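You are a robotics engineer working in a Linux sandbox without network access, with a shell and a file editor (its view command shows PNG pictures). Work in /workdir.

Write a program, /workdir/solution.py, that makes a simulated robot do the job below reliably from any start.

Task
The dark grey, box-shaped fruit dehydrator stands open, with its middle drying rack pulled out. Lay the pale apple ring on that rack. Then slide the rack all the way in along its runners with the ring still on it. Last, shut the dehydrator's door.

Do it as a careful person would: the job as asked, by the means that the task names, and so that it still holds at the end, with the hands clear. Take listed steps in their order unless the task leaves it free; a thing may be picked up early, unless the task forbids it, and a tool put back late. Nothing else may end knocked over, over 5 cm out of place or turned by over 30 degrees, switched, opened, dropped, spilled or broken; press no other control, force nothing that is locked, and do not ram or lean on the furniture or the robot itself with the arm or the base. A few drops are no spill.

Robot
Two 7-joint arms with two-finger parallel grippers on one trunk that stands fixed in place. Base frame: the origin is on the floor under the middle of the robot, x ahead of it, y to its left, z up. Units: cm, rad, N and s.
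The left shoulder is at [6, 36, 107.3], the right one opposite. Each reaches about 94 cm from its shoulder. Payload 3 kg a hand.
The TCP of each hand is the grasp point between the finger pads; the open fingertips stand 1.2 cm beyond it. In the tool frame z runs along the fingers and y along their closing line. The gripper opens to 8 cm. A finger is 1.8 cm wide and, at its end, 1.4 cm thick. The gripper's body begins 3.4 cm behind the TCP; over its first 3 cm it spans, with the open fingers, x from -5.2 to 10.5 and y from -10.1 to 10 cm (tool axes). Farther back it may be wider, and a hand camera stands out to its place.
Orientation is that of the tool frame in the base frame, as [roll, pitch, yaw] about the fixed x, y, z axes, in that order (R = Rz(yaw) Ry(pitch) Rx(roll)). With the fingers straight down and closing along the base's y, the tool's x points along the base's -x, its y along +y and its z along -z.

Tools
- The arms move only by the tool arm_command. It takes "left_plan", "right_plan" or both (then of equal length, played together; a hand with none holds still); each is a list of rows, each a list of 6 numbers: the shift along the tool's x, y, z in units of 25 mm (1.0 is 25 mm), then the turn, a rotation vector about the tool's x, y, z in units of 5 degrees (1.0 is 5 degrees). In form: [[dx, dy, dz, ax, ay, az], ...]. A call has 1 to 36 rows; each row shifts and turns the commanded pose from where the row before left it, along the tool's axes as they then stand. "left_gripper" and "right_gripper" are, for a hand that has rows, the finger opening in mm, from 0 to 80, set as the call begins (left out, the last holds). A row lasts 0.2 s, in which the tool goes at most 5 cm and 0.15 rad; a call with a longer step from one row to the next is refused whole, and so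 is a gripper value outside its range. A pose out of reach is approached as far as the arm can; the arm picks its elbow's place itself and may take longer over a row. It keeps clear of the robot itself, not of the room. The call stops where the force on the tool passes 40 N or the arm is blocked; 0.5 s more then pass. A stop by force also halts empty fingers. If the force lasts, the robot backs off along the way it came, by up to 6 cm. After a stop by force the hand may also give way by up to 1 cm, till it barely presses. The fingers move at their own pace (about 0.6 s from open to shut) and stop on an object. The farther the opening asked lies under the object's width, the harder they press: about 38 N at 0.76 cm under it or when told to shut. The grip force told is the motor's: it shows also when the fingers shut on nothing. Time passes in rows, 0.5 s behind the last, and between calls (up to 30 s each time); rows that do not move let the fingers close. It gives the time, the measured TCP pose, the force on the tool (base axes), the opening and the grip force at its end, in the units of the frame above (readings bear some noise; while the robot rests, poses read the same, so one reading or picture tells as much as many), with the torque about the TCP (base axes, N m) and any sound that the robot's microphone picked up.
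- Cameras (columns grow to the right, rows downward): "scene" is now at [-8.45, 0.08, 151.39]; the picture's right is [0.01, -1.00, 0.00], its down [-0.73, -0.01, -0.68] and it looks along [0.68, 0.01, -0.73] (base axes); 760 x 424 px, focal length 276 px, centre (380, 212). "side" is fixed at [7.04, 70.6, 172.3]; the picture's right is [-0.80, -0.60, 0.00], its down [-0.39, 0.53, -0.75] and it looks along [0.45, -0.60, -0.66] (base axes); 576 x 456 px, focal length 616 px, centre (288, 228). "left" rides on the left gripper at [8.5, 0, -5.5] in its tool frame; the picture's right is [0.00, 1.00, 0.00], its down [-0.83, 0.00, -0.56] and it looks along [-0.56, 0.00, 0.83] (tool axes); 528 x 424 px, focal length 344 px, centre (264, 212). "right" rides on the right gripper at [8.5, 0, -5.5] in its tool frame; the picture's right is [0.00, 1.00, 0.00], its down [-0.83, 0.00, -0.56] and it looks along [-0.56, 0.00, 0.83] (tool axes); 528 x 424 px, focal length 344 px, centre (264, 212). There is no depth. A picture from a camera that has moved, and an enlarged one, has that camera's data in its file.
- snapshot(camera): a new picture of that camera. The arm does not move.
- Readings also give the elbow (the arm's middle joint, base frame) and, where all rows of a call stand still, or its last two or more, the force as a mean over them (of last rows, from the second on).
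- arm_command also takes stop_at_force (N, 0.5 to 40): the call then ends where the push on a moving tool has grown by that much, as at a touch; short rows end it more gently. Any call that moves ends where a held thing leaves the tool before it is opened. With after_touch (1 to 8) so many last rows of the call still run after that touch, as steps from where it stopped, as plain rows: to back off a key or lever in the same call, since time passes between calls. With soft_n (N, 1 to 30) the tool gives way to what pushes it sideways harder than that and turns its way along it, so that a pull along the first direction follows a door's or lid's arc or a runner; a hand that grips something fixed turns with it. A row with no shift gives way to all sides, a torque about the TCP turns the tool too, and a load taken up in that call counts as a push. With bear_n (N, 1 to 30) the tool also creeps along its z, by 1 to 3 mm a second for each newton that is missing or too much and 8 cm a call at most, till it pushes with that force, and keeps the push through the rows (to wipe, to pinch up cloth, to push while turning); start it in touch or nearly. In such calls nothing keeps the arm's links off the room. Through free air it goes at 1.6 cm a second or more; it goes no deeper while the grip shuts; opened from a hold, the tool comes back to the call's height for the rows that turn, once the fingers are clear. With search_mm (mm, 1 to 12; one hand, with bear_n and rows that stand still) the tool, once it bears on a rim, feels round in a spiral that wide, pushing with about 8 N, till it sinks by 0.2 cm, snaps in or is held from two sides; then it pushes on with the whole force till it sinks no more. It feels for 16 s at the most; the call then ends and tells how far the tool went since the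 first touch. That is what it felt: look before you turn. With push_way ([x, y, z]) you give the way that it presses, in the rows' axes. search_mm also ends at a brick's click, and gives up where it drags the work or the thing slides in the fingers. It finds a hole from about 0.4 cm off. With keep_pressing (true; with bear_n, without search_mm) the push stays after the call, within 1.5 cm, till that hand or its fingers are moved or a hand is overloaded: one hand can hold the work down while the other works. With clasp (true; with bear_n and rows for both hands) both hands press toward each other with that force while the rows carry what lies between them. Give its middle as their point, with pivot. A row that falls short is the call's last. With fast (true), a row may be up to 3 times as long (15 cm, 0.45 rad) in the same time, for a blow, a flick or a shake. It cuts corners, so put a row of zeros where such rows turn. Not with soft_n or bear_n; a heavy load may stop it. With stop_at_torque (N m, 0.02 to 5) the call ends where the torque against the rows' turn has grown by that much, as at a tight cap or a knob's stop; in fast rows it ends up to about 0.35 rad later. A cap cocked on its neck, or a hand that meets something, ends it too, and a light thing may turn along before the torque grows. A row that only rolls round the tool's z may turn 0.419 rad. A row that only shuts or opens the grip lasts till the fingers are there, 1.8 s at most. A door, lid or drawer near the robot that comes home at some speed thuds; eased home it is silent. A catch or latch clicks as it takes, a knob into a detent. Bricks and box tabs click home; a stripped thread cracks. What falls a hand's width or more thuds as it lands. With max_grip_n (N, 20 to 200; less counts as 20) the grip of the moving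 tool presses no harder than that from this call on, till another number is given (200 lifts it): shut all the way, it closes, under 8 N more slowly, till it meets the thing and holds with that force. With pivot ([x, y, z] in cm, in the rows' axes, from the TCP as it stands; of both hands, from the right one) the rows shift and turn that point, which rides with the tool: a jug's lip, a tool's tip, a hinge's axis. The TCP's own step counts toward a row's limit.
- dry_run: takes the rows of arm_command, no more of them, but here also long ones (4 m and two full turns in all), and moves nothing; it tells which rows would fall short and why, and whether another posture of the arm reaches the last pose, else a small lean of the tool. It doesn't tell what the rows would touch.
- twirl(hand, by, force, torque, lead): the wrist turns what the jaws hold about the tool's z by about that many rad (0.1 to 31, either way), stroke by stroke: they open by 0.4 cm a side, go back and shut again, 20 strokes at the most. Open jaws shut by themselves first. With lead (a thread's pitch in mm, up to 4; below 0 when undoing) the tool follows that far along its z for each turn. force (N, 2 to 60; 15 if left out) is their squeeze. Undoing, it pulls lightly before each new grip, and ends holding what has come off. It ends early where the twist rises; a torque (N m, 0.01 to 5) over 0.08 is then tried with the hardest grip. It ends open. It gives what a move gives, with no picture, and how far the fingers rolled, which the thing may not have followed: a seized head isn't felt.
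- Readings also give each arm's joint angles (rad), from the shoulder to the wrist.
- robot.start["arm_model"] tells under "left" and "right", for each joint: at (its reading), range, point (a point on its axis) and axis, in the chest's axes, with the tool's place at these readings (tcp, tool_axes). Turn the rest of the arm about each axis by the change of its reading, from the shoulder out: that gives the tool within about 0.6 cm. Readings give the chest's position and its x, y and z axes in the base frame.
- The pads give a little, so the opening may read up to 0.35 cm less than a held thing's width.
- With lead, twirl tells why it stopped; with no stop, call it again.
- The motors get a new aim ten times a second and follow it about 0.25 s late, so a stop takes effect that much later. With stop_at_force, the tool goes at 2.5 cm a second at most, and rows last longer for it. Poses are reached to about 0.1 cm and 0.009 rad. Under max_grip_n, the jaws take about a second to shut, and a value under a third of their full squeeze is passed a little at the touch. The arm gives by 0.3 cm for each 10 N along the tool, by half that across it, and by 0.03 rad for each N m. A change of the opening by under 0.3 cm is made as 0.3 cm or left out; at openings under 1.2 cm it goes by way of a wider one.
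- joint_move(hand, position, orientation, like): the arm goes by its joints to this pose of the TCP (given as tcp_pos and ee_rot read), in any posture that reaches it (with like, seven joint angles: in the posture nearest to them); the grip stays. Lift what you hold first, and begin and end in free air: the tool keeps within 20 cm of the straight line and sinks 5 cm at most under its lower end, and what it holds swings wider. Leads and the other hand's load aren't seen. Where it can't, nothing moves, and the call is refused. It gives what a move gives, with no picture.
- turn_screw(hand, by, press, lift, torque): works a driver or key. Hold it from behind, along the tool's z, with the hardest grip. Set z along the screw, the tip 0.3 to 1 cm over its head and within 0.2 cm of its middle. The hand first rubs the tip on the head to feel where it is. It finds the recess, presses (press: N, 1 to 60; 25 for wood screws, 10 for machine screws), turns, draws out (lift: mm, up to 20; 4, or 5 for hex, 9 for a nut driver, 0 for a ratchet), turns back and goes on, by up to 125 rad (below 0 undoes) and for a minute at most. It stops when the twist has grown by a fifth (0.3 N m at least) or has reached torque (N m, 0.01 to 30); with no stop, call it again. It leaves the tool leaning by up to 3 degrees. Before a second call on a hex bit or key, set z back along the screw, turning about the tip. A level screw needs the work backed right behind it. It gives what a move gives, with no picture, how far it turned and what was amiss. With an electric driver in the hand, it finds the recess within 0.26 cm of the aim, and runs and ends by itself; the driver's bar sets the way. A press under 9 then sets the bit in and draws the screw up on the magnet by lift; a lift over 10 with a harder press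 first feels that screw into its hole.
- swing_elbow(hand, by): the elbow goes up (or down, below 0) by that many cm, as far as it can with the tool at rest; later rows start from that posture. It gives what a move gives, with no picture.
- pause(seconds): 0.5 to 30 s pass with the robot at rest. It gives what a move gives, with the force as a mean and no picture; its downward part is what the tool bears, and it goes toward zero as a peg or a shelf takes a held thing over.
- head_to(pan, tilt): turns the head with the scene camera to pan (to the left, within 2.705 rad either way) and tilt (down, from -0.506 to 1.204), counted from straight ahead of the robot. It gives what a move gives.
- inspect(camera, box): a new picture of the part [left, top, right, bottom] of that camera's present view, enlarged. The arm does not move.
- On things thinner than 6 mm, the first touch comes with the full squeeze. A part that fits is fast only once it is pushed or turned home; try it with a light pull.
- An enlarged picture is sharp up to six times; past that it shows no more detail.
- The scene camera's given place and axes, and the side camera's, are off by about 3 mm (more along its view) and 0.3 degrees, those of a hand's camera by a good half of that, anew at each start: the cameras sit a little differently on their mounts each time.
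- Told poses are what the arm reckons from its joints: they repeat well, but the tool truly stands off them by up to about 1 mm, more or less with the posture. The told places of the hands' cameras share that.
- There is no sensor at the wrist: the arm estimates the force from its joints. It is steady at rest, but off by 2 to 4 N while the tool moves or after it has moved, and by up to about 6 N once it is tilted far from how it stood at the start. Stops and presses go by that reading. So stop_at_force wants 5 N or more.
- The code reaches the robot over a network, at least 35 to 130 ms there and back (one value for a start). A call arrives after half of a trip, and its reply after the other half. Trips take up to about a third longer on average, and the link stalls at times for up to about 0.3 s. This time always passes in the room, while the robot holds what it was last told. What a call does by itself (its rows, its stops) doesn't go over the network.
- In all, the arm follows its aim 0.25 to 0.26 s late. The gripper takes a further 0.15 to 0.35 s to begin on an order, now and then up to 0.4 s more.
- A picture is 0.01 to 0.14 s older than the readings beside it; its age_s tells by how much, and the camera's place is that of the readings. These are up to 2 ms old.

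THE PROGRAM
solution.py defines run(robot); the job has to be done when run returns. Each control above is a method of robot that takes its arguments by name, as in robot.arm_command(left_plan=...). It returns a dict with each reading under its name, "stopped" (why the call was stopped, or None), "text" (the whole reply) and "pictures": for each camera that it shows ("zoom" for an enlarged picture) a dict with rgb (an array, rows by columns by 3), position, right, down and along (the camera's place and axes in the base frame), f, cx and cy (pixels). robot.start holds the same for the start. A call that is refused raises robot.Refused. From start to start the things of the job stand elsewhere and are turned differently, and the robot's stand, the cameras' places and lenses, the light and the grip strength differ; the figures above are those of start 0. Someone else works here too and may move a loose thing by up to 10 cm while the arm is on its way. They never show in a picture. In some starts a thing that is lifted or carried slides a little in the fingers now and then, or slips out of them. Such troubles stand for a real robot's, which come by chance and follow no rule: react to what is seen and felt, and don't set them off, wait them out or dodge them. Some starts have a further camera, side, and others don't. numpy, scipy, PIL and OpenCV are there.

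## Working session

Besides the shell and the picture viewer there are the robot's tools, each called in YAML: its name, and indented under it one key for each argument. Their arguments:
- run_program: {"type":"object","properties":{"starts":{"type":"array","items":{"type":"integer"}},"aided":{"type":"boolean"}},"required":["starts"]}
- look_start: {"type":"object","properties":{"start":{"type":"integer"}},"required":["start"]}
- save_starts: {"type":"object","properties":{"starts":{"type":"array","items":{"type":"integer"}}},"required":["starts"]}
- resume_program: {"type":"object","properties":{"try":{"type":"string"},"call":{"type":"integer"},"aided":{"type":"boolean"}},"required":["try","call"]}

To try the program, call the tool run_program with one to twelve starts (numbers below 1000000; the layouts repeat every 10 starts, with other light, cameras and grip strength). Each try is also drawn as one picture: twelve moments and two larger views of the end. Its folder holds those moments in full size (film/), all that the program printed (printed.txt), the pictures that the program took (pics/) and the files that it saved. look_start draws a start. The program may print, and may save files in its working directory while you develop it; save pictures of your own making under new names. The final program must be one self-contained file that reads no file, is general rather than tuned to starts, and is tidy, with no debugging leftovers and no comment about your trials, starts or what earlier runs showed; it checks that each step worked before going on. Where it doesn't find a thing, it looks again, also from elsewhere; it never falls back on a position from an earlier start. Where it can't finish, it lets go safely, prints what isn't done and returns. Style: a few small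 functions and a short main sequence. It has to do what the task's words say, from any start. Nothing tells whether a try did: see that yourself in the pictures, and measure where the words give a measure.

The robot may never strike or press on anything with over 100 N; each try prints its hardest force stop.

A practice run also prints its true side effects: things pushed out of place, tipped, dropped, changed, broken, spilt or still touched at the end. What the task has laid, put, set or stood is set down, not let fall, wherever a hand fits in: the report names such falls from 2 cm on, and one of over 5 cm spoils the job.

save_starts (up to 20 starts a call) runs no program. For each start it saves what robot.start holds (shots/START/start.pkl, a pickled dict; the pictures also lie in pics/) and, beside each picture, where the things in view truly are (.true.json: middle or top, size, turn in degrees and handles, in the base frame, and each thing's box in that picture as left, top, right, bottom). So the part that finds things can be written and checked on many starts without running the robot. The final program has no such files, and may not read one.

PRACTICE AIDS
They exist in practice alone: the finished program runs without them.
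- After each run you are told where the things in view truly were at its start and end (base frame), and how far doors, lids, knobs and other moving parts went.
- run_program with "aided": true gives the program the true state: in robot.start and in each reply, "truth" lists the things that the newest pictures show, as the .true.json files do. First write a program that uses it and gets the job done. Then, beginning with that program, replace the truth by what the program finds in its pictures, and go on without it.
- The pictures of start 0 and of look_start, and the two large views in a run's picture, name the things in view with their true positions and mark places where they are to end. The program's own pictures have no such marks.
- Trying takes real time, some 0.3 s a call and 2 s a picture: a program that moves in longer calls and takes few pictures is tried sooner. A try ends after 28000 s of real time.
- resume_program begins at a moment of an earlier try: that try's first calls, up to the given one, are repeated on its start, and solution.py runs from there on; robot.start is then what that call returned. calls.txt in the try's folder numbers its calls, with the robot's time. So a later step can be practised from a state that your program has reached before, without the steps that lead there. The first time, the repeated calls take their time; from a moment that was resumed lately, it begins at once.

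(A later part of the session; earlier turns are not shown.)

run_program:
  starts: [0,1,2,3,4,5,6,7,8,9]
  aided: true

```text
start 0: the program ran to its end; ended at 17 s after 12 calls; force stops 0; side effects: none; picture: runs/003_start0/film.png
truly, at the start (base frame, cm): apple ring middle [62.0, 42.3, 87.7], turned 180.0 degrees; middle drying tray top [55.0, -5.0, 96.4], turned -180.0 degrees; middle drying tray middle [56.3, -5.0, 96.2], slid to 18.0 (shut 0.0, open 20.0); dehydrator door middle [43.9, 14.5, 98.0], turned to 110.0 degrees (shut 0.0, open 110.0); dehydrator dial middle [57.4, -14.0, 113.2], turned to 0.0 degrees (shut 0.0, open 150.0); apple ring board middle [62.0, 45.3, 86.7], turned 180.0 degrees; top drying tray middle [74.3, -5.0, 103.2], slid to 0.0 (shut 0.0, open 20.0); fruit dehydrator middle [75.2, -5.0, 101.5], turned -90.0 degrees
truly, at the end (base frame, cm): apple ring middle [62.0, 42.3, 87.7], turned 180.0 degrees; middle drying tray top [55.0, -5.0, 96.4], turned -180.0 degrees; middle drying tray middle [56.3, -5.0, 96.2], slid to 18.0 (shut 0.0, open 20.0); dehydrator door middle [43.9, 14.5, 98.0], turned to 110.0 degrees (shut 0.0, open 110.0); apple ring board middle [62.0, 45.3, 86.7], turned 180.0 degrees; tongs middle [86.5, 41.4, 87.5], turned -90.0 degrees; steriliser lid middle [75.0, 82.0, 115.0], turned -90.0 degrees
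truly, parts that move: middle drying tray slides from 0 (shut) to 200 (open) mm: 180 at the start, 180 to 180 on the way, 180 at the end; dehydrator door turns from 0 (shut) to 110 (open) degrees: 110 at the start, 110 to 110 on the way, 110 at the end; dehydrator dial turns from 0 (shut) to 150 (open) degrees: 0 at the start, 0 to 0 on the way, 0 at the end; top drying tray slides from 0 (shut) to 200 (open) mm: 0 at the start, 0 to 0 on the way, 0 at the end
park left t 3.0 pos [31.92, 50.04, 129.94] want [ 32.  50. 130.] F [-0.7, 0.2, -0.3] gap 8.0 0.0 q [-0.089, -0.791, -0.225, 2.154, -0.162, 1.763, -0.279] elbow [-10.89, 36.29, 135.19]   []
     ["left joints allow a turn about the tool's z of: [6.283, -4.189]"]
park right t 6.2 pos [31.97, -50.07, 130.03] want [ 32. -50. 130.] F [0.8, 1.4, -1.1] gap 8.0 0.1 q [0.129, -0.831, -0.337, 2.14, -0.25, 1.798, -0.161] elbow [-11.57, -41.0, 134.4]   []
     ["right joints allow a turn about the tool's z of: [4.189, -6.283]"]
['stopped', 'text', 'time', 'left_tcp_pos', 'left_ee_rot', 'left_ft_force', 'left_torque', 'left_finger_gap', 'left_grasp_force', 'left_joint angles', 'left_elbow', 'right_tcp_pos', 'right_ee_rot', 'right_ft_force', 'right_torque', 'right_finger_gap', 'right_grasp_force', 'right_joint angles', 'right_elbow', 'chest position', 'chest axes', 'head pan, tilt', 'truth', 'pictures'] []
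view right t 10.6 pos [28.51, -9.89, 129.76] want [ 28.5 -10.  130. ] F [0.2, -1.2, -0.2] gap 8.0 0.0 q [0.208, -0.813, 0.435, 2.157, 0.204, 1.58, 0.564] elbow [-12.22, -36.32, 134.41]   []
     ["right joints allow a turn about the tool's z of: [2.618, -5.585]"]
park right t 13.8 pos [32.02, -50.02, 129.91] want [ 32. -50. 130.] F [-0.4, 1.5, 0.5] gap 8.0 0.1 q [0.133, -0.838, -0.339, 2.149, -0.25, 1.789, -0.154] elbow [-11.71, -41.1, 134.2]   []
     ["right joints allow a turn about the tool's z of: [4.189, -6.283]"]
view left t 15.6 pos [49.99, 42.28, 130.08] want [ 50.   42.3 130. ] F [-2.3, -0.3, 0.6] gap 8.0 0.1 q [-0.002, -0.321, -0.108, 1.82, -0.038, 1.642, -0.106] elbow [3.81, 36.89, 139.91]   []
     ["left joints allow a turn about the tool's z of: [3.665, -2.269]"]
view left t 17.3 pos [61.99, 42.26, 122.07] want [ 62.   42.3 122. ] F [-0.3, 0.9, 1.0] gap 8.0 0.0 q [0.002, 0.007, -0.115, 1.676, 0.009, 1.457, -0.115] elbow [14.4, 36.92, 138.81]   []
     ["left joints allow a turn about the tool's z of: [3.491, -2.094]"]

start 1: the program ran to its end; ended at 17 s after 12 calls; force stops 0; side effects: none; picture: runs/003_start1/film.png
truly, at the start (base frame, cm): apple ring middle [77.0, 25.8, 87.7], turned 180.0 degrees; middle drying tray top [70.0, -25.0, 96.4], turned -180.0 degrees; middle drying tray middle [71.3, -25.0, 96.2], slid to 18.0 (shut 0.0, open 20.0); dehydrator door middle [58.9, -5.5, 98.0], turned to 110.0 degrees (shut 0.0, open 110.0); dehydrator dial middle [72.4, -34.0, 113.2], turned to 0.0 degrees (shut 0.0, open 150.0)
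truly, at the end (base frame, cm): apple ring middle [77.0, 25.8, 87.7], turned 180.0 degrees; middle drying tray top [70.0, -25.0, 96.4], turned -180.0 degrees; middle drying tray middle [71.3, -25.0, 96.2], slid to 18.0 (shut 0.0, open 20.0); dehydrator door middle [58.9, -5.5, 98.0], turned to 110.0 degrees (shut 0.0, open 110.0); apple ring board middle [77.0, 28.8, 86.7], turned 180.0 degrees; steriliser lid middle [90.0, 62.0, 115.0], turned -90.0 degrees; tongs middle [101.5, 21.4, 87.5], turned -90.0 degrees
truly, parts that move: middle drying tray slides from 0 (shut) to 200 (open) mm: 180 at the start, 180 to 180 on the way, 180 at the end; dehydrator door turns from 0 (shut) to 110 (open) degrees: 110 at the start, 110 to 110 on the way, 110 at the end; dehydrator dial turns from 0 (shut) to 150 (open) degrees: 0 at the start, 0 to 0 on the way, 0 at the end
park left t 3.8 pos [31.9, 49.97, 130.01] want [ 32.  50. 130.] F [-0.2, -2.7, -2.4] gap 7.99 0.1 q [0.166, -0.845, -0.353, 2.142, -0.265, 1.803, -0.136] elbow [-11.71, 41.91, 134.1]   []
     ["left joints allow a turn about the tool's z of: [6.283, -4.189]"]
park right t 6.4 pos [31.95, -49.97, 129.93] want [ 32. -50. 130.] F [1.5, 1.4, 1.5] gap 7.99 0.1 q [-0.11, -0.789, -0.215, 2.154, -0.152, 1.759, -0.293] elbow [-10.81, -35.9, 135.31]   []
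     ["right joints allow a turn about the tool's z of: [4.189, -6.283]"]
['stopped', 'text', 'time', 'left_tcp_pos', 'left_ee_rot', 'left_ft_force', 'left_torque', 'left_finger_gap', 'left_grasp_force', 'left_joint angles', 'left_elbow', 'right_tcp_pos', 'right_ee_rot', 'right_ft_force', 'right_torque', 'right_finger_gap', 'right_grasp_force', 'right_joint angles', 'right_elbow', 'chest position', 'chest axes', 'head pan, tilt', 'truth', 'pictures'] []
view right t 9.9 pos [43.57, -30.02, 129.98] want [ 43.5 -30.  130. ] F [1.4, 0.4, -0.5] gap 7.99 0.0 q [-0.014, -0.646, 0.122, 2.135, 0.058, 1.457, 0.093] elbow [-6.39, -34.8, 137.5]   []
     ["right joints allow a turn about the tool's z of: [2.967, -4.887]"]
park right t 11.9 pos [32.0, -50.08, 129.98] want [ 32. -50. 130.] F [1.2, 0.9, 0.0] gap 7.99 0.1 q [-0.108, -0.791, -0.215, 2.155, -0.154, 1.752, -0.295] elbow [-10.88, -35.9, 135.31]   []
     ["right joints allow a turn about the tool's z of: [4.189, -6.283]"]
view left t 14.9 pos [65.07, 25.79, 130.02] want [ 65.   25.8 130. ] F [-1.5, -2.6, -1.3] gap 7.99 0.1 q [0.335, 0.209, -0.197, 1.206, 0.038, 1.73, 0.148] elbow [20.19, 32.8, 136.5]   []
     ["left joints allow a turn about the tool's z of: [3.84, -1.92]"]
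view left t 17.3 pos [76.85, 25.8, 121.89] want [ 77.   25.8 122. ] F [-0.7, -1.0, -2.8] gap 7.99 0.0 q [0.218, 0.805, -0.237, 0.476, 0.176, 1.866, 0.106] elbow [34.1, 31.8, 123.51]   []
     ["left joints allow a turn about the tool's z of: [0.0, 0.0]"]

start 2: the program ran to its end; ended at 18 s after 12 calls; force stops 0; side effects: none; picture: runs/003_start2/film.png
truly, at the start (base frame, cm): apple ring middle [62.0, 52.0, 87.7], turned 180.0 degrees; middle drying tray top [55.0, 0.0, 96.4], turned 180.0 degrees; middle drying tray middle [56.3, 0.0, 96.2], slid to 18.0 (shut 0.0, open 20.0); dehydrator door middle [44.0, 19.5, 98.0], turned to 110.0 degrees (shut 0.0, open 110.0); dehydrator dial middle [57.4, -9.0, 113.2], turned to 0.0 degrees (shut 0.0, open 150.0); fruit dehydrator middle [75.2, 0.0, 101.5], turned -90.0 degrees; top drying tray middle [74.3, 0.0, 103.2], slid to 0.0 (shut 0.0, open 20.0); bottom drying tray middle [74.3, 0.0, 89.2], slid to 0.0 (shut 0.0, open 20.0); apple ring board middle [62.0, 55.0, 86.7], turned 180.0 degrees
truly, at the end (base frame, cm): apple ring middle [62.0, 52.0, 87.7], turned 180.0 degrees; middle drying tray top [55.0, 0.0, 96.4], turned 180.0 degrees; middle drying tray middle [56.3, 0.0, 96.2], slid to 18.0 (shut 0.0, open 20.0); dehydrator door middle [44.0, 19.5, 98.0], turned to 110.0 degrees (shut 0.0, open 110.0); apple ring board middle [62.0, 55.0, 86.7], turned 180.0 degrees; steriliser lid middle [75.0, 87.0, 115.0], turned -90.0 degrees; tongs middle [86.5, 46.4, 87.5], turned -90.0 degrees; steriliser thermostat middle [56.7, 82.5, 89.5], turned to 0.0 degrees (shut 0.0, open 160.0)
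truly, parts that move: middle drying tray slides from 0 (shut) to 200 (open) mm: 180 at the start, 180 to 180 on the way, 180 at the end; dehydrator door turns from 0 (shut) to 110 (open) degrees: 110 at the start, 110 to 110 on the way, 110 at the end; dehydrator dial turns from 0 (shut) to 150 (open) degrees: 0 at the start, 0 to 0 on the way, 0 at the end; top drying tray slides from 0 (shut) to 200 (open) mm: 0 at the start, 0 to 0 on the way, 0 at the end; bottom drying tray slides from 0 (shut) to 200 (open) mm: 0 at the start, 0 to 0 on the way, 0 at the end; steriliser thermostat turns from 0 (shut) to 160 (open) degrees: 0 at the start, 0 to 0 on the way, 0 at the end
park left t 3.0 pos [31.98, 50.01, 129.94] want [ 32.  50. 130.] F [-0.2, 0.4, -0.4] gap 8.01 0.2 q [-0.101, -0.791, -0.218, 2.154, -0.157, 1.759, -0.286] elbow [-10.9, 36.11, 135.31]   []
     ["left joints allow a turn about the tool's z of: [6.283, -4.189]"]
park right t 6.9 pos [31.92, -49.99, 130.06] want [ 32. -50. 130.] F [0.3, 1.5, -0.2] gap 8.01 0.0 q [0.171, -0.843, -0.354, 2.14, -0.267, 1.805, -0.133] elbow [-11.71, -42.02, 134.1]   []
     ["right joints allow a turn about the tool's z of: [4.189, -6.283]"]
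['stopped', 'text', 'time', 'left_tcp_pos', 'left_ee_rot', 'left_ft_force', 'left_torque', 'left_finger_gap', 'left_grasp_force', 'left_joint angles', 'left_elbow', 'right_tcp_pos', 'right_ee_rot', 'right_ft_force', 'right_torque', 'right_finger_gap', 'right_grasp_force', 'right_joint angles', 'right_elbow', 'chest position', 'chest axes', 'head pan, tilt', 'truth', 'pictures'] []
view right t 11.3 pos [28.5, -4.97, 129.8] want [ 28.5  -5.  130. ] F [-0.5, -0.1, 0.5] gap 8.01 0.1 q [0.251, -0.696, 0.499, 2.07, 0.182, 1.553, 0.677] elbow [-9.2, -35.79, 136.21]   []
     ["right joints allow a turn about the tool's z of: [2.443, -5.411]"]
park right t 14.5 pos [31.86, -49.99, 129.7] want [ 32. -50. 130.] F [0.1, 1.1, 1.5] gap 8.01 0.0 q [0.182, -0.855, -0.363, 2.152, -0.269, 1.798, -0.127] elbow [-11.99, -42.3, 133.81]   []
     ["right joints allow a turn about the tool's z of: [4.189, -6.283]"]
view left t 16.2 pos [50.07, 51.99, 130.06] want [ 50.  52. 130.] F [-1.7, 0.3, 0.0] gap 8.01 0.0 q [-0.038, -0.255, -0.257, 1.749, -0.065, 1.641, -0.291] elbow [5.7, 38.11, 139.91]   []
     ["left joints allow a turn about the tool's z of: [3.491, -2.443]"]
view left t 17.8 pos [62.03, 52.04, 121.98] want [ 62.  52. 122.] F [-1.3, 1.2, 0.6] gap 8.01 0.1 q [-0.031, 0.073, -0.258, 1.599, 0.017, 1.473, -0.291] elbow [16.2, 38.4, 138.19]   []
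     ["left joints allow a turn about the tool's z of: [3.316, -2.269]"]

start 3: the program ran to its end; ended at 20 s after 12 calls; force stops 0; side effects: none; picture: runs/003_start3/film.png
truly, at the start (base frame, cm): apple ring middle [62.0, 35.9, 87.7], turned 180.0 degrees; middle drying tray top [55.0, 0.0, 96.4], turned 180.0 degrees; middle drying tray middle [56.3, 0.0, 96.2], slid to 18.0 (shut 0.0, open 20.0); dehydrator door middle [44.0, 19.5, 98.0], turned to 110.0 degrees (shut 0.0, open 110.0); dehydrator dial middle [57.4, -9.0, 113.2], turned to 0.0 degrees (shut 0.0, open 150.0); fruit dehydrator middle [75.2, 0.0, 101.5], turned -90.0 degrees; top drying tray middle [74.3, 0.0, 103.2], slid to 0.0 (shut 0.0, open 20.0); apple ring board middle [62.0, 38.9, 86.7], turned 180.0 degrees
truly, at the end (base frame, cm): apple ring middle [62.0, 35.9, 87.7], turned 180.0 degrees; middle drying tray top [55.0, 0.0, 96.4], turned 180.0 degrees; middle drying tray middle [56.3, 0.0, 96.2], slid to 18.0 (shut 0.0, open 20.0); dehydrator door middle [44.0, 19.5, 98.0], turned to 110.0 degrees (shut 0.0, open 110.0); apple ring board middle [62.0, 38.9, 86.7], turned 180.0 degrees; fruit dehydrator middle [75.2, 0.0, 101.5], turned -90.0 degrees; top drying tray middle [74.3, 0.0, 103.2], slid to 0.0 (shut 0.0, open 20.0); tongs middle [86.5, 46.4, 87.5], turned -90.0 degrees
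truly, parts that move: middle drying tray slides from 0 (shut) to 200 (open) mm: 180 at the start, 180 to 180 on the way, 180 at the end; dehydrator door turns from 0 (shut) to 110 (open) degrees: 110 at the start, 110 to 110 on the way, 110 at the end; dehydrator dial turns from 0 (shut) to 150 (open) degrees: 0 at the start, 0 to 0 on the way, 0 at the end; top drying tray slides from 0 (shut) to 200 (open) mm: 0 at the start, 0 to 0 on the way, 0 at the end
park left t 3.2 pos [31.97, 50.03, 130.01] want [ 32.  50. 130.] F [0.4, 0.1, 0.3] gap 8.0 0.0 q [-0.056, -0.794, -0.244, 2.149, -0.173, 1.768, -0.265] elbow [-11.0, 37.11, 135.19]   []
     ["left joints allow a turn about the tool's z of: [6.283, -4.189]"]
park right t 6.9 pos [31.97, -49.99, 129.94] want [ 32. -50. 130.] F [0.6, 1.3, -1.5] gap 8.0 0.1 q [0.072, -0.82, -0.307, 2.147, -0.225, 1.784, -0.19] elbow [-11.48, -39.8, 134.6]   []
     ["right joints allow a turn about the tool's z of: [4.189, -6.283]"]
['stopped', 'text', 'time', 'left_tcp_pos', 'left_ee_rot', 'left_ft_force', 'left_torque', 'left_finger_gap', 'left_grasp_force', 'left_joint angles', 'left_elbow', 'right_tcp_pos', 'right_ee_rot', 'right_ft_force', 'right_torque', 'right_finger_gap', 'right_grasp_force', 'right_joint angles', 'right_elbow', 'chest position', 'chest axes', 'head pan, tilt', 'truth', 'pictures'] []
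view right t 11.4 pos [28.52, -5.0, 129.92] want [ 28.5  -5.  130. ] F [0.7, 0.3, -1.1] gap 8.0 0.0 q [0.126, -0.745, 0.562, 2.065, 0.257, 1.573, 0.614] elbow [-10.71, -33.7, 135.3]   []
     ["right joints allow a turn about the tool's z of: [2.443, -5.411]"]
park right t 14.6 pos [32.17, -50.08, 129.87] want [ 32. -50. 130.] F [-0.5, 2.4, -0.3] gap 8.0 0.0 q [0.066, -0.815, -0.309, 2.147, -0.218, 1.777, -0.197] elbow [-11.41, -39.69, 134.71]   []
     ["right joints allow a turn about the tool's z of: [4.189, -6.283]"]
view left t 17.3 pos [49.99, 35.94, 130.01] want [ 50.   35.9 130. ] F [-0.6, 0.5, 0.2] gap 8.0 0.0 q [0.049, -0.335, -0.037, 1.836, -0.012, 1.639, 0.012] elbow [3.42, 36.4, 139.89]   []
     ["left joints allow a turn about the tool's z of: [3.84, -2.094]"]
view left t 19.6 pos [61.99, 35.89, 122.03] want [ 62.   35.9 122. ] F [0.0, 1.9, -0.1] gap 8.0 0.0 q [0.045, -0.005, -0.044, 1.691, 0.0, 1.456, 0.0] elbow [14.09, 36.0, 138.91]   []
     ["left joints allow a turn about the tool's z of: [3.491, -1.92]"]

start 4: the program ran to its end; ended at 19 s after 12 calls; force stops 0; side effects: none; picture: runs/003_start4/film.png
truly, at the start (base frame, cm): apple ring middle [62.0, 42.9, 87.7], turned 180.0 degrees; middle drying tray top [55.0, -5.0, 96.4], turned 180.0 degrees; middle drying tray middle [56.3, -5.0, 96.2], slid to 18.0 (shut 0.0, open 20.0); dehydrator door middle [43.9, 14.5, 98.0], turned to 110.0 degrees (shut 0.0, open 110.0); dehydrator dial middle [57.4, -14.0, 113.2], turned to 0.0 degrees (shut 0.0, open 150.0); fruit dehydrator middle [75.2, -5.0, 101.5], turned -90.0 degrees; top drying tray middle [74.3, -5.0, 103.2], slid to 0.0 (shut 0.0, open 20.0); bottom drying tray middle [74.3, -5.0, 89.2], slid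 to 0.0 (shut 0.0, open 20.0); apple ring board middle [62.0, 45.9, 86.7], turned 180.0 degrees
truly, at the end (base frame, cm): apple ring middle [62.0, 42.9, 87.7], turned 180.0 degrees; middle drying tray top [55.0, -5.0, 96.4], turned 180.0 degrees; middle drying tray middle [56.3, -5.0, 96.2], slid to 18.0 (shut 0.0, open 20.0); dehydrator door middle [43.9, 14.5, 98.0], turned to 110.0 degrees (shut 0.0, open 110.0); apple ring board middle [62.0, 45.9, 86.7], turned 180.0 degrees; steriliser lid middle [75.0, 82.0, 115.0], turned -90.0 degrees; tongs middle [86.5, 41.4, 87.5], turned -90.0 degrees
truly, parts that move: middle drying tray slides from 0 (shut) to 200 (open) mm: 180 at the start, 180 to 180 on the way, 180 at the end; dehydrator door turns from 0 (shut) to 110 (open) degrees: 110 at the start, 110 to 110 on the way, 110 at the end; dehydrator dial turns from 0 (shut) to 150 (open) degrees: 0 at the start, 0 to 0 on the way, 0 at the end; top drying tray slides from 0 (shut) to 200 (open) mm: 0 at the start, 0 to 0 on the way, 0 at the end; bottom drying tray slides from 0 (shut) to 200 (open) mm: 0 at the start, 0 to 0 on the way, 0 at the end
park left t 2.8 pos [32.0, 50.07, 129.91] want [ 32.  50. 130.] F [1.1, 1.4, 0.0] gap 8.01 0.0 q [-0.099, -0.787, -0.222, 2.152, -0.155, 1.759, -0.29] elbow [-10.79, 36.08, 135.29]   []
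     ["left joints allow a turn about the tool's z of: [6.283, -4.189]"]
park right t 7.3 pos [32.05, -49.98, 129.98] want [ 32. -50. 130.] F [-1.0, -1.1, 0.7] gap 8.01 0.1 q [0.077, -0.817, -0.309, 2.145, -0.229, 1.784, -0.187] elbow [-11.4, -39.8, 134.59]   []
     ["right joints allow a turn about the tool's z of: [4.189, -6.283]"]
['stopped', 'text', 'time', 'left_tcp_pos', 'left_ee_rot', 'left_ft_force', 'left_torque', 'left_finger_gap', 'left_grasp_force', 'left_joint angles', 'left_elbow', 'right_tcp_pos', 'right_ee_rot', 'right_ft_force', 'right_torque', 'right_finger_gap', 'right_grasp_force', 'right_joint angles', 'right_elbow', 'chest position', 'chest axes', 'head pan, tilt', 'truth', 'pictures'] []
view right t 12.3 pos [28.32, -10.12, 130.05] want [ 28.5 -10.  130. ] F [-0.9, -1.6, 0.6] gap 8.01 0.0 q [0.148, -0.846, 0.452, 2.159, 0.246, 1.59, 0.517] elbow [-13.12, -35.19, 133.82]   []
     ["right joints allow a turn about the tool's z of: [2.618, -5.585]"]
park right t 15.4 pos [32.0, -49.91, 130.27] want [ 32. -50. 130.] F [-0.2, -0.3, 0.9] gap 8.01 0.0 q [0.066, -0.819, -0.302, 2.14, -0.222, 1.785, -0.195] elbow [-11.5, -39.61, 134.69]   []
     ["right joints allow a turn about the tool's z of: [4.189, -6.283]"]
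view left t 17.2 pos [50.07, 42.94, 130.09] want [ 50.   42.9 130. ] F [0.0, 1.8, 0.9] gap 8.01 0.0 q [-0.016, -0.316, -0.112, 1.813, -0.035, 1.642, -0.126] elbow [3.99, 36.89, 139.89]   []
     ["left joints allow a turn about the tool's z of: [3.665, -2.269]"]
view left t 18.9 pos [62.0, 42.83, 121.94] want [ 62.   42.9 122. ] F [-0.9, 0.8, 1.1] gap 8.01 0.0 q [-0.009, 0.009, -0.113, 1.677, 0.002, 1.456, -0.115] elbow [14.48, 37.0, 138.82]   []
     ["left joints allow a turn about the tool's z of: [3.491, -2.094]"]

start 5: the program ran to its end; ended at 19 s after 12 calls; force stops 0; side effects: none; picture: runs/003_start5/film.png
truly, at the start (base frame, cm): apple ring middle [62.0, 41.1, 87.7], turned 180.0 degrees; middle drying tray top [55.0, 10.0, 96.4], turned 180.0 degrees; middle drying tray middle [56.3, 10.0, 96.2], slid to 18.0 (shut 0.0, open 20.0); dehydrator door middle [44.0, 29.5, 98.0], turned to 110.0 degrees (shut 0.0, open 110.0); dehydrator dial middle [57.4, 1.0, 113.2], turned to 0.0 degrees (shut 0.0, open 150.0); top drying tray middle [74.3, 10.0, 103.2], slid to 0.0 (shut 0.0, open 20.0); fruit dehydrator middle [75.3, 10.0, 101.5], turned -90.0 degrees; apple ring board middle [62.0, 44.1, 86.7], turned 180.0 degrees; bottom drying tray middle [74.3, 10.0, 89.2], slid to 0.0 (shut 0.0, open 20.0)
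truly, at the end (base frame, cm): apple ring middle [62.0, 41.1, 87.7], turned 180.0 degrees; middle drying tray top [55.0, 10.0, 96.4], turned 180.0 degrees; middle drying tray middle [56.3, 10.0, 96.2], slid to 18.0 (shut 0.0, open 20.0); dehydrator door middle [44.0, 29.5, 98.0], turned to 110.0 degrees (shut 0.0, open 110.0); apple ring board middle [62.0, 44.1, 86.7], turned 180.0 degrees; fruit dehydrator middle [75.3, 10.0, 101.5], turned -90.0 degrees; top drying tray middle [74.3, 10.0, 103.2], slid to 0.0 (shut 0.0, open 20.0); dehydrator dial middle [57.4, 1.0, 113.2], turned to 0.0 degrees (shut 0.0, open 150.0)
truly, parts that move: middle drying tray slides from 0 (shut) to 200 (open) mm: 180 at the start, 180 to 180 on the way, 180 at the end; dehydrator door turns from 0 (shut) to 110 (open) degrees: 110 at the start, 110 to 110 on the way, 110 at the end; dehydrator dial turns from 0 (shut) to 150 (open) degrees: 0 at the start, 0 to 0 on the way, 0 at the end; top drying tray slides from 0 (shut) to 200 (open) mm: 0 at the start, 0 to 0 on the way, 0 at the end; bottom drying tray slides from 0 (shut) to 200 (open) mm: 0 at the start, 0 to 0 on the way, 0 at the end
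park left t 2.4 pos [31.93, 49.99, 129.99] want [ 32.  50. 130.] F [0.8, 1.8, -1.7] gap 8.01 0.0 q [-0.033, -0.799, -0.253, 2.149, -0.183, 1.772, -0.251] elbow [-11.21, 37.51, 135.1]   []
     ["left joints allow a turn about the tool's z of: [6.283, -4.189]"]
park right t 6.4 pos [32.07, -49.99, 129.92] want [ 32. -50. 130.] F [-0.5, -0.6, -0.9] gap 8.01 0.1 q [0.241, -0.86, -0.386, 2.14, -0.295, 1.813, -0.093] elbow [-11.69, -43.51, 133.7]   []
     ["right joints allow a turn about the tool's z of: [4.189, -6.283]"]
['stopped', 'text', 'time', 'left_tcp_pos', 'left_ee_rot', 'left_ft_force', 'left_torque', 'left_finger_gap', 'left_grasp_force', 'left_joint angles', 'left_elbow', 'right_tcp_pos', 'right_ee_rot', 'right_ft_force', 'right_torque', 'right_finger_gap', 'right_grasp_force', 'right_joint angles', 'right_elbow', 'chest position', 'chest axes', 'head pan, tilt', 'truth', 'pictures'] []
view right t 11.9 pos [28.41, 5.07, 129.87] want [ 28.5   5.  130. ] F [1.5, -1.5, -1.3] gap 8.01 0.1 q [0.278, -0.429, 0.667, 1.852, 0.099, 1.513, 0.913] elbow [-2.39, -33.1, 138.7]   []
     ["right joints allow a turn about the tool's z of: [1.92, -4.712]"]
park right t 15.8 pos [32.03, -49.98, 130.0] want [ 32. -50. 130.] F [1.0, -0.3, -0.3] gap 8.01 0.0 q [0.23, -0.853, -0.38, 2.135, -0.291, 1.819, -0.103] elbow [-11.6, -43.3, 133.89]   []
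     ["right joints allow a turn about the tool's z of: [4.189, -6.283]"]
view left t 17.6 pos [50.01, 41.14, 130.03] want [ 50.   41.1 130. ] F [-1.6, 2.5, -1.5] gap 8.01 0.1 q [0.058, -0.326, -0.138, 1.826, -0.045, 1.641, -0.077] elbow [3.71, 37.3, 139.91]   []
     ["left joints allow a turn about the tool's z of: [4.538, -2.269]"]
view left t 19.3 pos [62.04, 41.13, 122.03] want [ 62.   41.1 122. ] F [2.4, 3.7, -1.0] gap 8.01 0.1 q [0.058, 0.007, -0.15, 1.677, 0.0, 1.459, -0.093] elbow [14.4, 36.7, 138.82]   []
     ["left joints allow a turn about the tool's z of: [3.491, -2.094]"]

start 6: the program ran to its end; ended at 19 s after 12 calls; force stops 0; side effects: none; picture: runs/003_start6/film.png
truly, at the start (base frame, cm): apple ring middle [47.3, 47.4, 87.7], turned -135.0 degrees; middle drying tray top [67.2, 17.7, 96.4], turned -135.0 degrees; middle drying tray middle [68.1, 18.6, 96.2], slid to 18.0 (shut 0.0, open 20.0); dehydrator door middle [45.6, 23.6, 98.0], turned to 110.0 degrees (shut 0.0, open 110.0); dehydrator dial middle [75.2, 13.0, 113.2], turned to 0.0 degrees (shut 0.0, open 150.0); apple ring board middle [45.2, 49.6, 86.7], turned -135.0 degrees
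truly, at the end (base frame, cm): apple ring middle [47.3, 47.4, 87.7], turned -135.0 degrees; middle drying tray top [67.2, 17.7, 96.4], turned -135.0 degrees; middle drying tray middle [68.1, 18.6, 96.2], slid to 18.0 (shut 0.0, open 20.0); dehydrator door middle [45.6, 23.6, 98.0], turned to 110.0 degrees (shut 0.0, open 110.0); apple ring board middle [45.2, 49.6, 86.7], turned -135.0 degrees; fruit dehydrator middle [81.5, 32.0, 101.5], turned -45.0 degrees; top drying tray middle [80.8, 31.3, 103.2], slid to 0.0 (shut 0.0, open 20.0); tongs middle [56.6, 72.7, 87.5], turned -45.0 degrees
truly, parts that move: middle drying tray slides from 0 (shut) to 200 (open) mm: 180 at the start, 180 to 180 on the way, 180 at the end; dehydrator door turns from 0 (shut) to 110 (open) degrees: 110 at the start, 110 to 110 on the way, 110 at the end; dehydrator dial turns from 0 (shut) to 150 (open) degrees: 0 at the start, 0 to 0 on the way, 0 at the end; top drying tray slides from 0 (shut) to 200 (open) mm: 0 at the start, 0 to 0 on the way, 0 at the end
park left t 1.8 pos [31.92, 50.07, 129.95] want [ 32.  50. 130.] F [0.6, -0.8, 0.8] gap 7.99 0.0 q [-0.091, -0.791, -0.227, 2.152, -0.159, 1.763, -0.284] elbow [-10.9, 36.29, 135.21]   []
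     ["left joints allow a turn about the tool's z of: [6.283, -4.189]"]
park right t 6.0 pos [31.87, -50.04, 129.92] want [ 32. -50. 130.] F [1.4, 0.7, -2.1] gap 7.99 0.0 q [0.14, -0.84, -0.34, 2.147, -0.255, 1.796, -0.152] elbow [-11.81, -41.32, 134.21]   []
     ["right joints allow a turn about the tool's z of: [4.189, -6.283]"]
['stopped', 'text', 'time', 'left_tcp_pos', 'left_ee_rot', 'left_ft_force', 'left_torque', 'left_finger_gap', 'left_grasp_force', 'left_joint angles', 'left_elbow', 'right_tcp_pos', 'right_ee_rot', 'right_ft_force', 'right_torque', 'right_finger_gap', 'right_grasp_force', 'right_joint angles', 'right_elbow', 'chest position', 'chest axes', 'head pan, tilt', 'truth', 'pictures'] []
view right t 11.1 pos [51.98, -4.49, 129.85] want [ 51.93  -4.56 130.  ] F [0.7, -3.3, -0.3] gap 7.99 0.1 q [0.529, -0.101, 0.056, 1.653, 0.045, 1.403, -0.204] elbow [10.09, -33.09, 139.6]   []
     ["right joints allow a turn about the tool's z of: [2.269, -3.316]"]
park right t 14.8 pos [31.95, -50.04, 129.76] want [ 32. -50. 130.] F [0.6, -1.0, -0.9] gap 7.99 0.1 q [0.14, -0.841, -0.344, 2.152, -0.253, 1.787, -0.148] elbow [-11.79, -41.29, 134.1]   []
     ["right joints allow a turn about the tool's z of: [4.189, -6.283]"]
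view left t 16.8 pos [38.84, 38.96, 129.96] want [ 38.81  38.91 130.  ] F [0.9, -1.0, 0.1] gap 7.99 0.1 q [-0.262, -0.658, 0.108, 2.087, 0.065, 1.716, 0.621] elbow [-6.08, 31.8, 137.32]   []
     ["left joints allow a turn about the tool's z of: [6.283, -3.316]"]
view left t 18.5 pos [47.37, 47.33, 122.05] want [ 47.3  47.4 122. ] F [0.3, 0.0, 0.2] gap 7.99 0.2 q [-0.3, -0.41, 0.026, 2.112, 0.014, 1.44, 0.503] elbow [1.28, 34.31, 139.62]   []
     ["left joints allow a turn about the tool's z of: [5.236, -1.745]"]

start 7: the program ran to its end; ended at 19 s after 12 calls; force stops 0; side effects: none; picture: runs/003_start7/film.png
truly, at the start (base frame, cm): apple ring middle [62.0, 56.4, 87.7], turned 180.0 degrees; middle drying tray top [55.0, 0.0, 96.4], turned 180.0 degrees; middle drying tray middle [56.3, 0.0, 96.2], slid to 18.0 (shut 0.0, open 20.0); dehydrator door middle [44.0, 19.5, 98.0], turned to 110.0 degrees (shut 0.0, open 110.0); dehydrator dial middle [57.4, -9.0, 113.2], turned to 0.0 degrees (shut 0.0, open 150.0); fruit dehydrator middle [75.2, 0.0, 101.5], turned -90.0 degrees; top drying tray middle [74.3, 0.0, 103.2], slid to 0.0 (shut 0.0, open 20.0)
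truly, at the end (base frame, cm): apple ring middle [62.0, 56.4, 87.7], turned 180.0 degrees; middle drying tray top [55.0, 0.0, 96.4], turned 180.0 degrees; middle drying tray middle [56.3, 0.0, 96.2], slid to 18.0 (shut 0.0, open 20.0); dehydrator door middle [44.0, 19.5, 98.0], turned to 110.0 degrees (shut 0.0, open 110.0); steriliser lid middle [75.0, 87.0, 115.0], turned -90.0 degrees; apple ring board middle [62.0, 59.4, 86.7], turned 180.0 degrees; steriliser thermostat middle [56.7, 82.5, 89.5], turned to 0.0 degrees (shut 0.0, open 160.0); tongs middle [86.5, 46.4, 87.5], turned -90.0 degrees; steriliser middle [74.4, 87.0, 99.5], turned -90.0 degrees
truly, parts that move: middle drying tray slides from 0 (shut) to 200 (open) mm: 180 at the start, 180 to 180 on the way, 180 at the end; dehydrator door turns from 0 (shut) to 110 (open) degrees: 110 at the start, 110 to 110 on the way, 110 at the end; dehydrator dial turns from 0 (shut) to 150 (open) degrees: 0 at the start, 0 to 0 on the way, 0 at the end; top drying tray slides from 0 (shut) to 200 (open) mm: 0 at the start, 0 to 0 on the way, 0 at the end; steriliser thermostat turns from 0 (shut) to 160 (open) degrees: 0 at the start, 0 to 0 on the way, 0 at the end
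park left t 2.8 pos [31.96, 50.08, 129.97] want [ 32.  50. 130.] F [-1.1, -1.1, 0.1] gap 8.0 0.1 q [-0.01, -0.801, -0.267, 2.147, -0.192, 1.773, -0.243] elbow [-11.19, 38.01, 135.02]   []
     ["left joints allow a turn about the tool's z of: [6.283, -4.189]"]
park right t 7.0 pos [31.91, -50.03, 129.98] want [ 32. -50. 130.] F [-0.2, 2.0, 0.3] gap 8.0 0.0 q [0.14, -0.836, -0.34, 2.143, -0.255, 1.798, -0.152] elbow [-11.71, -41.29, 134.21]   []
     ["right joints allow a turn about the tool's z of: [4.189, -6.283]"]
['stopped', 'text', 'time', 'left_tcp_pos', 'left_ee_rot', 'left_ft_force', 'left_torque', 'left_finger_gap', 'left_grasp_force', 'left_joint angles', 'left_elbow', 'right_tcp_pos', 'right_ee_rot', 'right_ft_force', 'right_torque', 'right_finger_gap', 'right_grasp_force', 'right_joint angles', 'right_elbow', 'chest position', 'chest axes', 'head pan, tilt', 'truth', 'pictures'] []
view right t 11.9 pos [28.54, -5.01, 129.95] want [ 28.5  -5.  130. ] F [0.5, 0.5, 0.7] gap 8.0 0.1 q [0.216, -0.71, 0.513, 2.068, 0.206, 1.557, 0.667] elbow [-9.7, -35.29, 135.9]   []
     ["right joints allow a turn about the tool's z of: [2.443, -5.411]"]
park right t 15.2 pos [32.22, -50.04, 130.09] want [ 32. -50. 130.] F [0.2, 1.5, -0.7] gap 8.0 0.1 q [0.14, -0.827, -0.342, 2.136, -0.25, 1.792, -0.166] elbow [-11.4, -41.22, 134.39]   []
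     ["right joints allow a turn about the tool's z of: [4.189, -6.283]"]
view left t 17.1 pos [50.0, 56.5, 130.0] want [ 50.   56.4 130. ] F [-0.4, -0.7, 0.0] gap 8.0 0.1 q [0.049, -0.213, -0.414, 1.695, -0.087, 1.642, -0.361] elbow [6.91, 39.31, 139.8]   []
     ["left joints allow a turn about the tool's z of: [3.316, -2.443]"]
view left t 18.8 pos [62.02, 56.36, 122.0] want [ 62.   56.4 122. ] F [-1.1, -0.2, 0.7] gap 8.0 0.1 q [0.042, 0.127, -0.422, 1.539, 0.051, 1.487, -0.379] elbow [17.6, 38.9, 137.7]   []
     ["left joints allow a turn about the tool's z of: [3.142, -2.443]"]

start 8: the program ran to its end; ended at 18 s after 12 calls; force stops 0; side effects: none; picture: runs/003_start8/film.png
truly, at the start (base frame, cm): apple ring middle [47.4, 50.3, 87.7], turned -135.0 degrees; middle drying tray top [67.2, 10.6, 96.4], turned -135.0 degrees; middle drying tray middle [68.1, 11.5, 96.2], slid to 18.0 (shut 0.0, open 20.0); dehydrator door middle [45.6, 16.6, 98.0], turned to 110.0 degrees (shut 0.0, open 110.0); fruit dehydrator middle [81.5, 24.9, 101.5], turned -45.0 degrees; top drying tray middle [80.8, 24.2, 103.2], slid to 0.0 (shut 0.0, open 20.0); dehydrator dial middle [75.2, 5.9, 113.2], turned to 0.0 degrees (shut 0.0, open 150.0); apple ring board middle [45.3, 52.4, 86.7], turned -135.0 degrees; bottom drying tray middle [80.8, 24.2, 89.2], slid to 0.0 (shut 0.0, open 20.0); tongs middle [56.6, 65.7, 87.5], turned -45.0 degrees
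truly, at the end (base frame, cm): apple ring middle [47.4, 50.3, 87.7], turned -135.0 degrees; middle drying tray top [67.2, 10.6, 96.4], turned -135.0 degrees; middle drying tray middle [68.1, 11.5, 96.2], slid to 18.0 (shut 0.0, open 20.0); dehydrator door middle [45.6, 16.6, 98.0], turned to 110.0 degrees (shut 0.0, open 110.0); apple ring board middle [45.3, 52.4, 86.7], turned -135.0 degrees; tongs middle [56.6, 65.7, 87.5], turned -45.0 degrees
truly, parts that move: middle drying tray slides from 0 (shut) to 200 (open) mm: 180 at the start, 180 to 180 on the way, 180 at the end; dehydrator door turns from 0 (shut) to 110 (open) degrees: 110 at the start, 110 to 110 on the way, 110 at the end; top drying tray slides from 0 (shut) to 200 (open) mm: 0 at the start, 0 to 0 on the way, 0 at the end; dehydrator dial turns from 0 (shut) to 150 (open) degrees: 0 at the start, 0 to 0 on the way, 0 at the end; bottom drying tray slides from 0 (shut) to 200 (open) mm: 0 at the start, 0 to 0 on the way, 0 at the end
park left t 3.2 pos [32.01, 49.97, 129.93] want [ 32.  50. 130.] F [-0.2, -1.9, -2.2] gap 8.0 0.1 q [-0.133, -0.784, -0.201, 2.154, -0.141, 1.759, -0.304] elbow [-10.69, 35.4, 135.4]   []
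     ["left joints allow a turn about the tool's z of: [6.283, -4.189]"]
park right t 6.5 pos [31.96, -50.04, 129.98] want [ 32. -50. 130.] F [-0.7, 2.7, 0.9] gap 8.0 0.0 q [0.243, -0.864, -0.387, 2.138, -0.298, 1.817, -0.093] elbow [-11.82, -43.61, 133.59]   []
     ["right joints allow a turn about the tool's z of: [4.189, -6.283]"]
['stopped', 'text', 'time', 'left_tcp_pos', 'left_ee_rot', 'left_ft_force', 'left_torque', 'left_finger_gap', 'left_grasp_force', 'left_joint angles', 'left_elbow', 'right_tcp_pos', 'right_ee_rot', 'right_ft_force', 'right_torque', 'right_finger_gap', 'right_grasp_force', 'right_joint angles', 'right_elbow', 'chest position', 'chest axes', 'head pan, tilt', 'truth', 'pictures'] []
view right t 11.0 pos [51.87, -11.66, 129.82] want [ 51.93 -11.66 130.  ] F [-3.0, 0.4, 0.0] gap 8.0 0.0 q [0.635, -0.222, -0.145, 1.78, 0.023, 1.395, -0.295] elbow [7.51, -36.31, 139.91]   []
     ["right joints allow a turn about the tool's z of: [2.443, -3.491]"]
park right t 14.2 pos [31.94, -50.03, 129.86] want [ 32. -50. 130.] F [-0.4, 2.6, -0.3] gap 8.0 0.0 q [0.248, -0.867, -0.391, 2.142, -0.298, 1.815, -0.086] elbow [-11.79, -43.8, 133.5]   []
     ["right joints allow a turn about the tool's z of: [4.189, -6.283]"]
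view left t 16.1 pos [38.88, 41.83, 130.04] want [ 38.91  41.81 130.  ] F [-1.8, -1.0, -1.4] gap 8.0 0.1 q [-0.309, -0.646, 0.086, 2.082, 0.047, 1.705, 0.552] elbow [-5.69, 31.49, 137.5]   []
     ["left joints allow a turn about the tool's z of: [6.283, -3.142]"]
view left t 17.7 pos [47.46, 50.32, 122.05] want [ 47.4  50.3 122. ] F [-0.6, -2.7, -1.3] gap 8.0 0.0 q [-0.344, -0.38, 0.009, 2.086, 0.005, 1.436, 0.447] elbow [2.21, 34.59, 139.69]   []
     ["left joints allow a turn about the tool's z of: [5.061, -1.745]"]

start 9: the program ran to its end; ended at 16 s after 12 calls; force stops 0; side effects: none; picture: runs/003_start9/film.png
truly, at the start (base frame, cm): apple ring middle [84.0, 17.0, 87.7], turned 180.0 degrees; middle drying tray top [70.0, -25.0, 96.4], turned -180.0 degrees; middle drying tray middle [71.3, -25.0, 96.2], slid to 18.0 (shut 0.0, open 20.0); dehydrator door middle [58.9, -5.5, 98.0], turned to 110.0 degrees (shut 0.0, open 110.0); dehydrator dial middle [72.4, -34.0, 113.2], turned to 0.0 degrees (shut 0.0, open 150.0)
truly, at the end (base frame, cm): apple ring middle [84.0, 17.0, 87.7], turned 180.0 degrees; middle drying tray top [70.0, -25.0, 96.4], turned -180.0 degrees; middle drying tray middle [71.3, -25.0, 96.2], slid to 18.0 (shut 0.0, open 20.0); dehydrator door middle [58.9, -5.5, 98.0], turned to 110.0 degrees (shut 0.0, open 110.0)
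truly, parts that move: middle drying tray slides from 0 (shut) to 200 (open) mm: 180 at the start, 180 to 180 on the way, 180 at the end; dehydrator door turns from 0 (shut) to 110 (open) degrees: 110 at the start, 110 to 110 on the way, 110 at the end; dehydrator dial turns from 0 (shut) to 150 (open) degrees: 0 at the start, 0 to 0 on the way, 0 at the end
park left t 3.8 pos [32.05, 49.95, 129.97] want [ 32.  50. 130.] F [-0.6, -2.2, 1.4] gap 8.0 0.1 q [0.229, -0.859, -0.38, 2.14, -0.291, 1.812, -0.099] elbow [-11.7, 43.29, 133.71]   []
     ["left joints allow a turn about the tool's z of: [6.283, -4.189]"]
park right t 6.1 pos [32.01, -50.0, 129.95] want [ 32. -50. 130.] F [1.6, 0.8, 1.8] gap 8.0 0.1 q [-0.066, -0.791, -0.237, 2.15, -0.168, 1.766, -0.269] elbow [-10.88, -36.8, 135.19]   []
     ["right joints allow a turn about the tool's z of: [4.189, -6.283]"]
['stopped', 'text', 'time', 'left_tcp_pos', 'left_ee_rot', 'left_ft_force', 'left_torque', 'left_finger_gap', 'left_grasp_force', 'left_joint angles', 'left_elbow', 'right_tcp_pos', 'right_ee_rot', 'right_ft_force', 'right_torque', 'right_finger_gap', 'right_grasp_force', 'right_joint angles', 'right_elbow', 'chest position', 'chest axes', 'head pan, tilt', 'truth', 'pictures'] []
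view right t 9.3 pos [43.47, -29.93, 129.99] want [ 43.5 -30.  130. ] F [0.6, 0.1, 0.6] gap 8.0 0.0 q [0.028, -0.649, 0.099, 2.142, 0.037, 1.449, 0.113] elbow [-6.6, -35.48, 137.4]   []
     ["right joints allow a turn about the tool's z of: [2.967, -4.887]"]
park right t 11.3 pos [32.05, -50.15, 129.94] want [ 32. -50. 130.] F [2.0, 1.0, 1.2] gap 8.0 0.0 q [-0.072, -0.787, -0.237, 2.147, -0.166, 1.766, -0.279] elbow [-10.82, -36.72, 135.29]   []
     ["right joints allow a turn about the tool's z of: [4.189, -6.283]"]
view left t 15.3 pos [69.89, 18.57, 129.92] want [ 72.  17. 130.] F [-2.0, -1.0, 0.1] gap 8.0 0.0 q [0.318, 0.703, -0.173, 0.41, 0.124, 2.032, 0.241] elbow [31.71, 29.0, 126.2]   []
     ['left hand out of reach, approached as far as the arm can: row 15 (row 15: the arm is stretched; short by 2.7 cm and 0.0 rad)', "left joints allow a turn about the tool's z of: [3.84, -1.745]"]
view left t 16.1 pos [70.01, 18.59, 129.73] want [ 84.  17. 122.] F [-1.1, -0.9, 0.8] gap 8.0 0.0 q [0.316, 0.716, -0.173, 0.393, 0.126, 2.037, 0.241] elbow [32.0, 29.01, 125.8]   []
     ['left hand out of reach, approached as far as the arm can: row 1 (row 1: the arm is stretched; short by 3.0 cm and 0.0 rad)', "left joints allow a turn about the tool's z of: [3.84, -1.745]"]
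```

```bash
cd /workdir; cat > dev/mont.py <<'E'
import numpy as np, cv2
def mont(ims, cols, path, w=None):
    if w: ims=[cv2.resize(i,(w,int(i.shape[0]*w/i.shape[1])),interpolation=cv2.INTER_AREA) for i in ims]
    H=max(i.shape[0] for i in ims); W=max(i.shape[1] for i in ims); rows=-(-len(ims)//cols)
    o=np.zeros((H*rows,W*cols,3),np.uint8)
    for k,i in enumerate(ims): o[k//cols*H:k//cols*H+i.shape[0],k%cols*W:k%cols*W+i.shape[1]]=i
    cv2.imwrite(path,o[...,::-1])
E
python3 -c "
import pickle,sys
sys.path.insert(0,'dev')
from mont import *
P=[pickle.load(open(f'runs/003_start{i}/pics.pkl','rb')) for i in range(10)]
mont([P[i]['front']['rgb'] for i in (0,5,6)]+[P[i]['ringfar']['rgb'] for i in (7,5,6)],3,'pics/a.png')
mont([P[i][k]['rgb'] for i in (5,6) for k in ('wide','zoom')],2,'pics/b.png')
"
```

```text
(no output)
```

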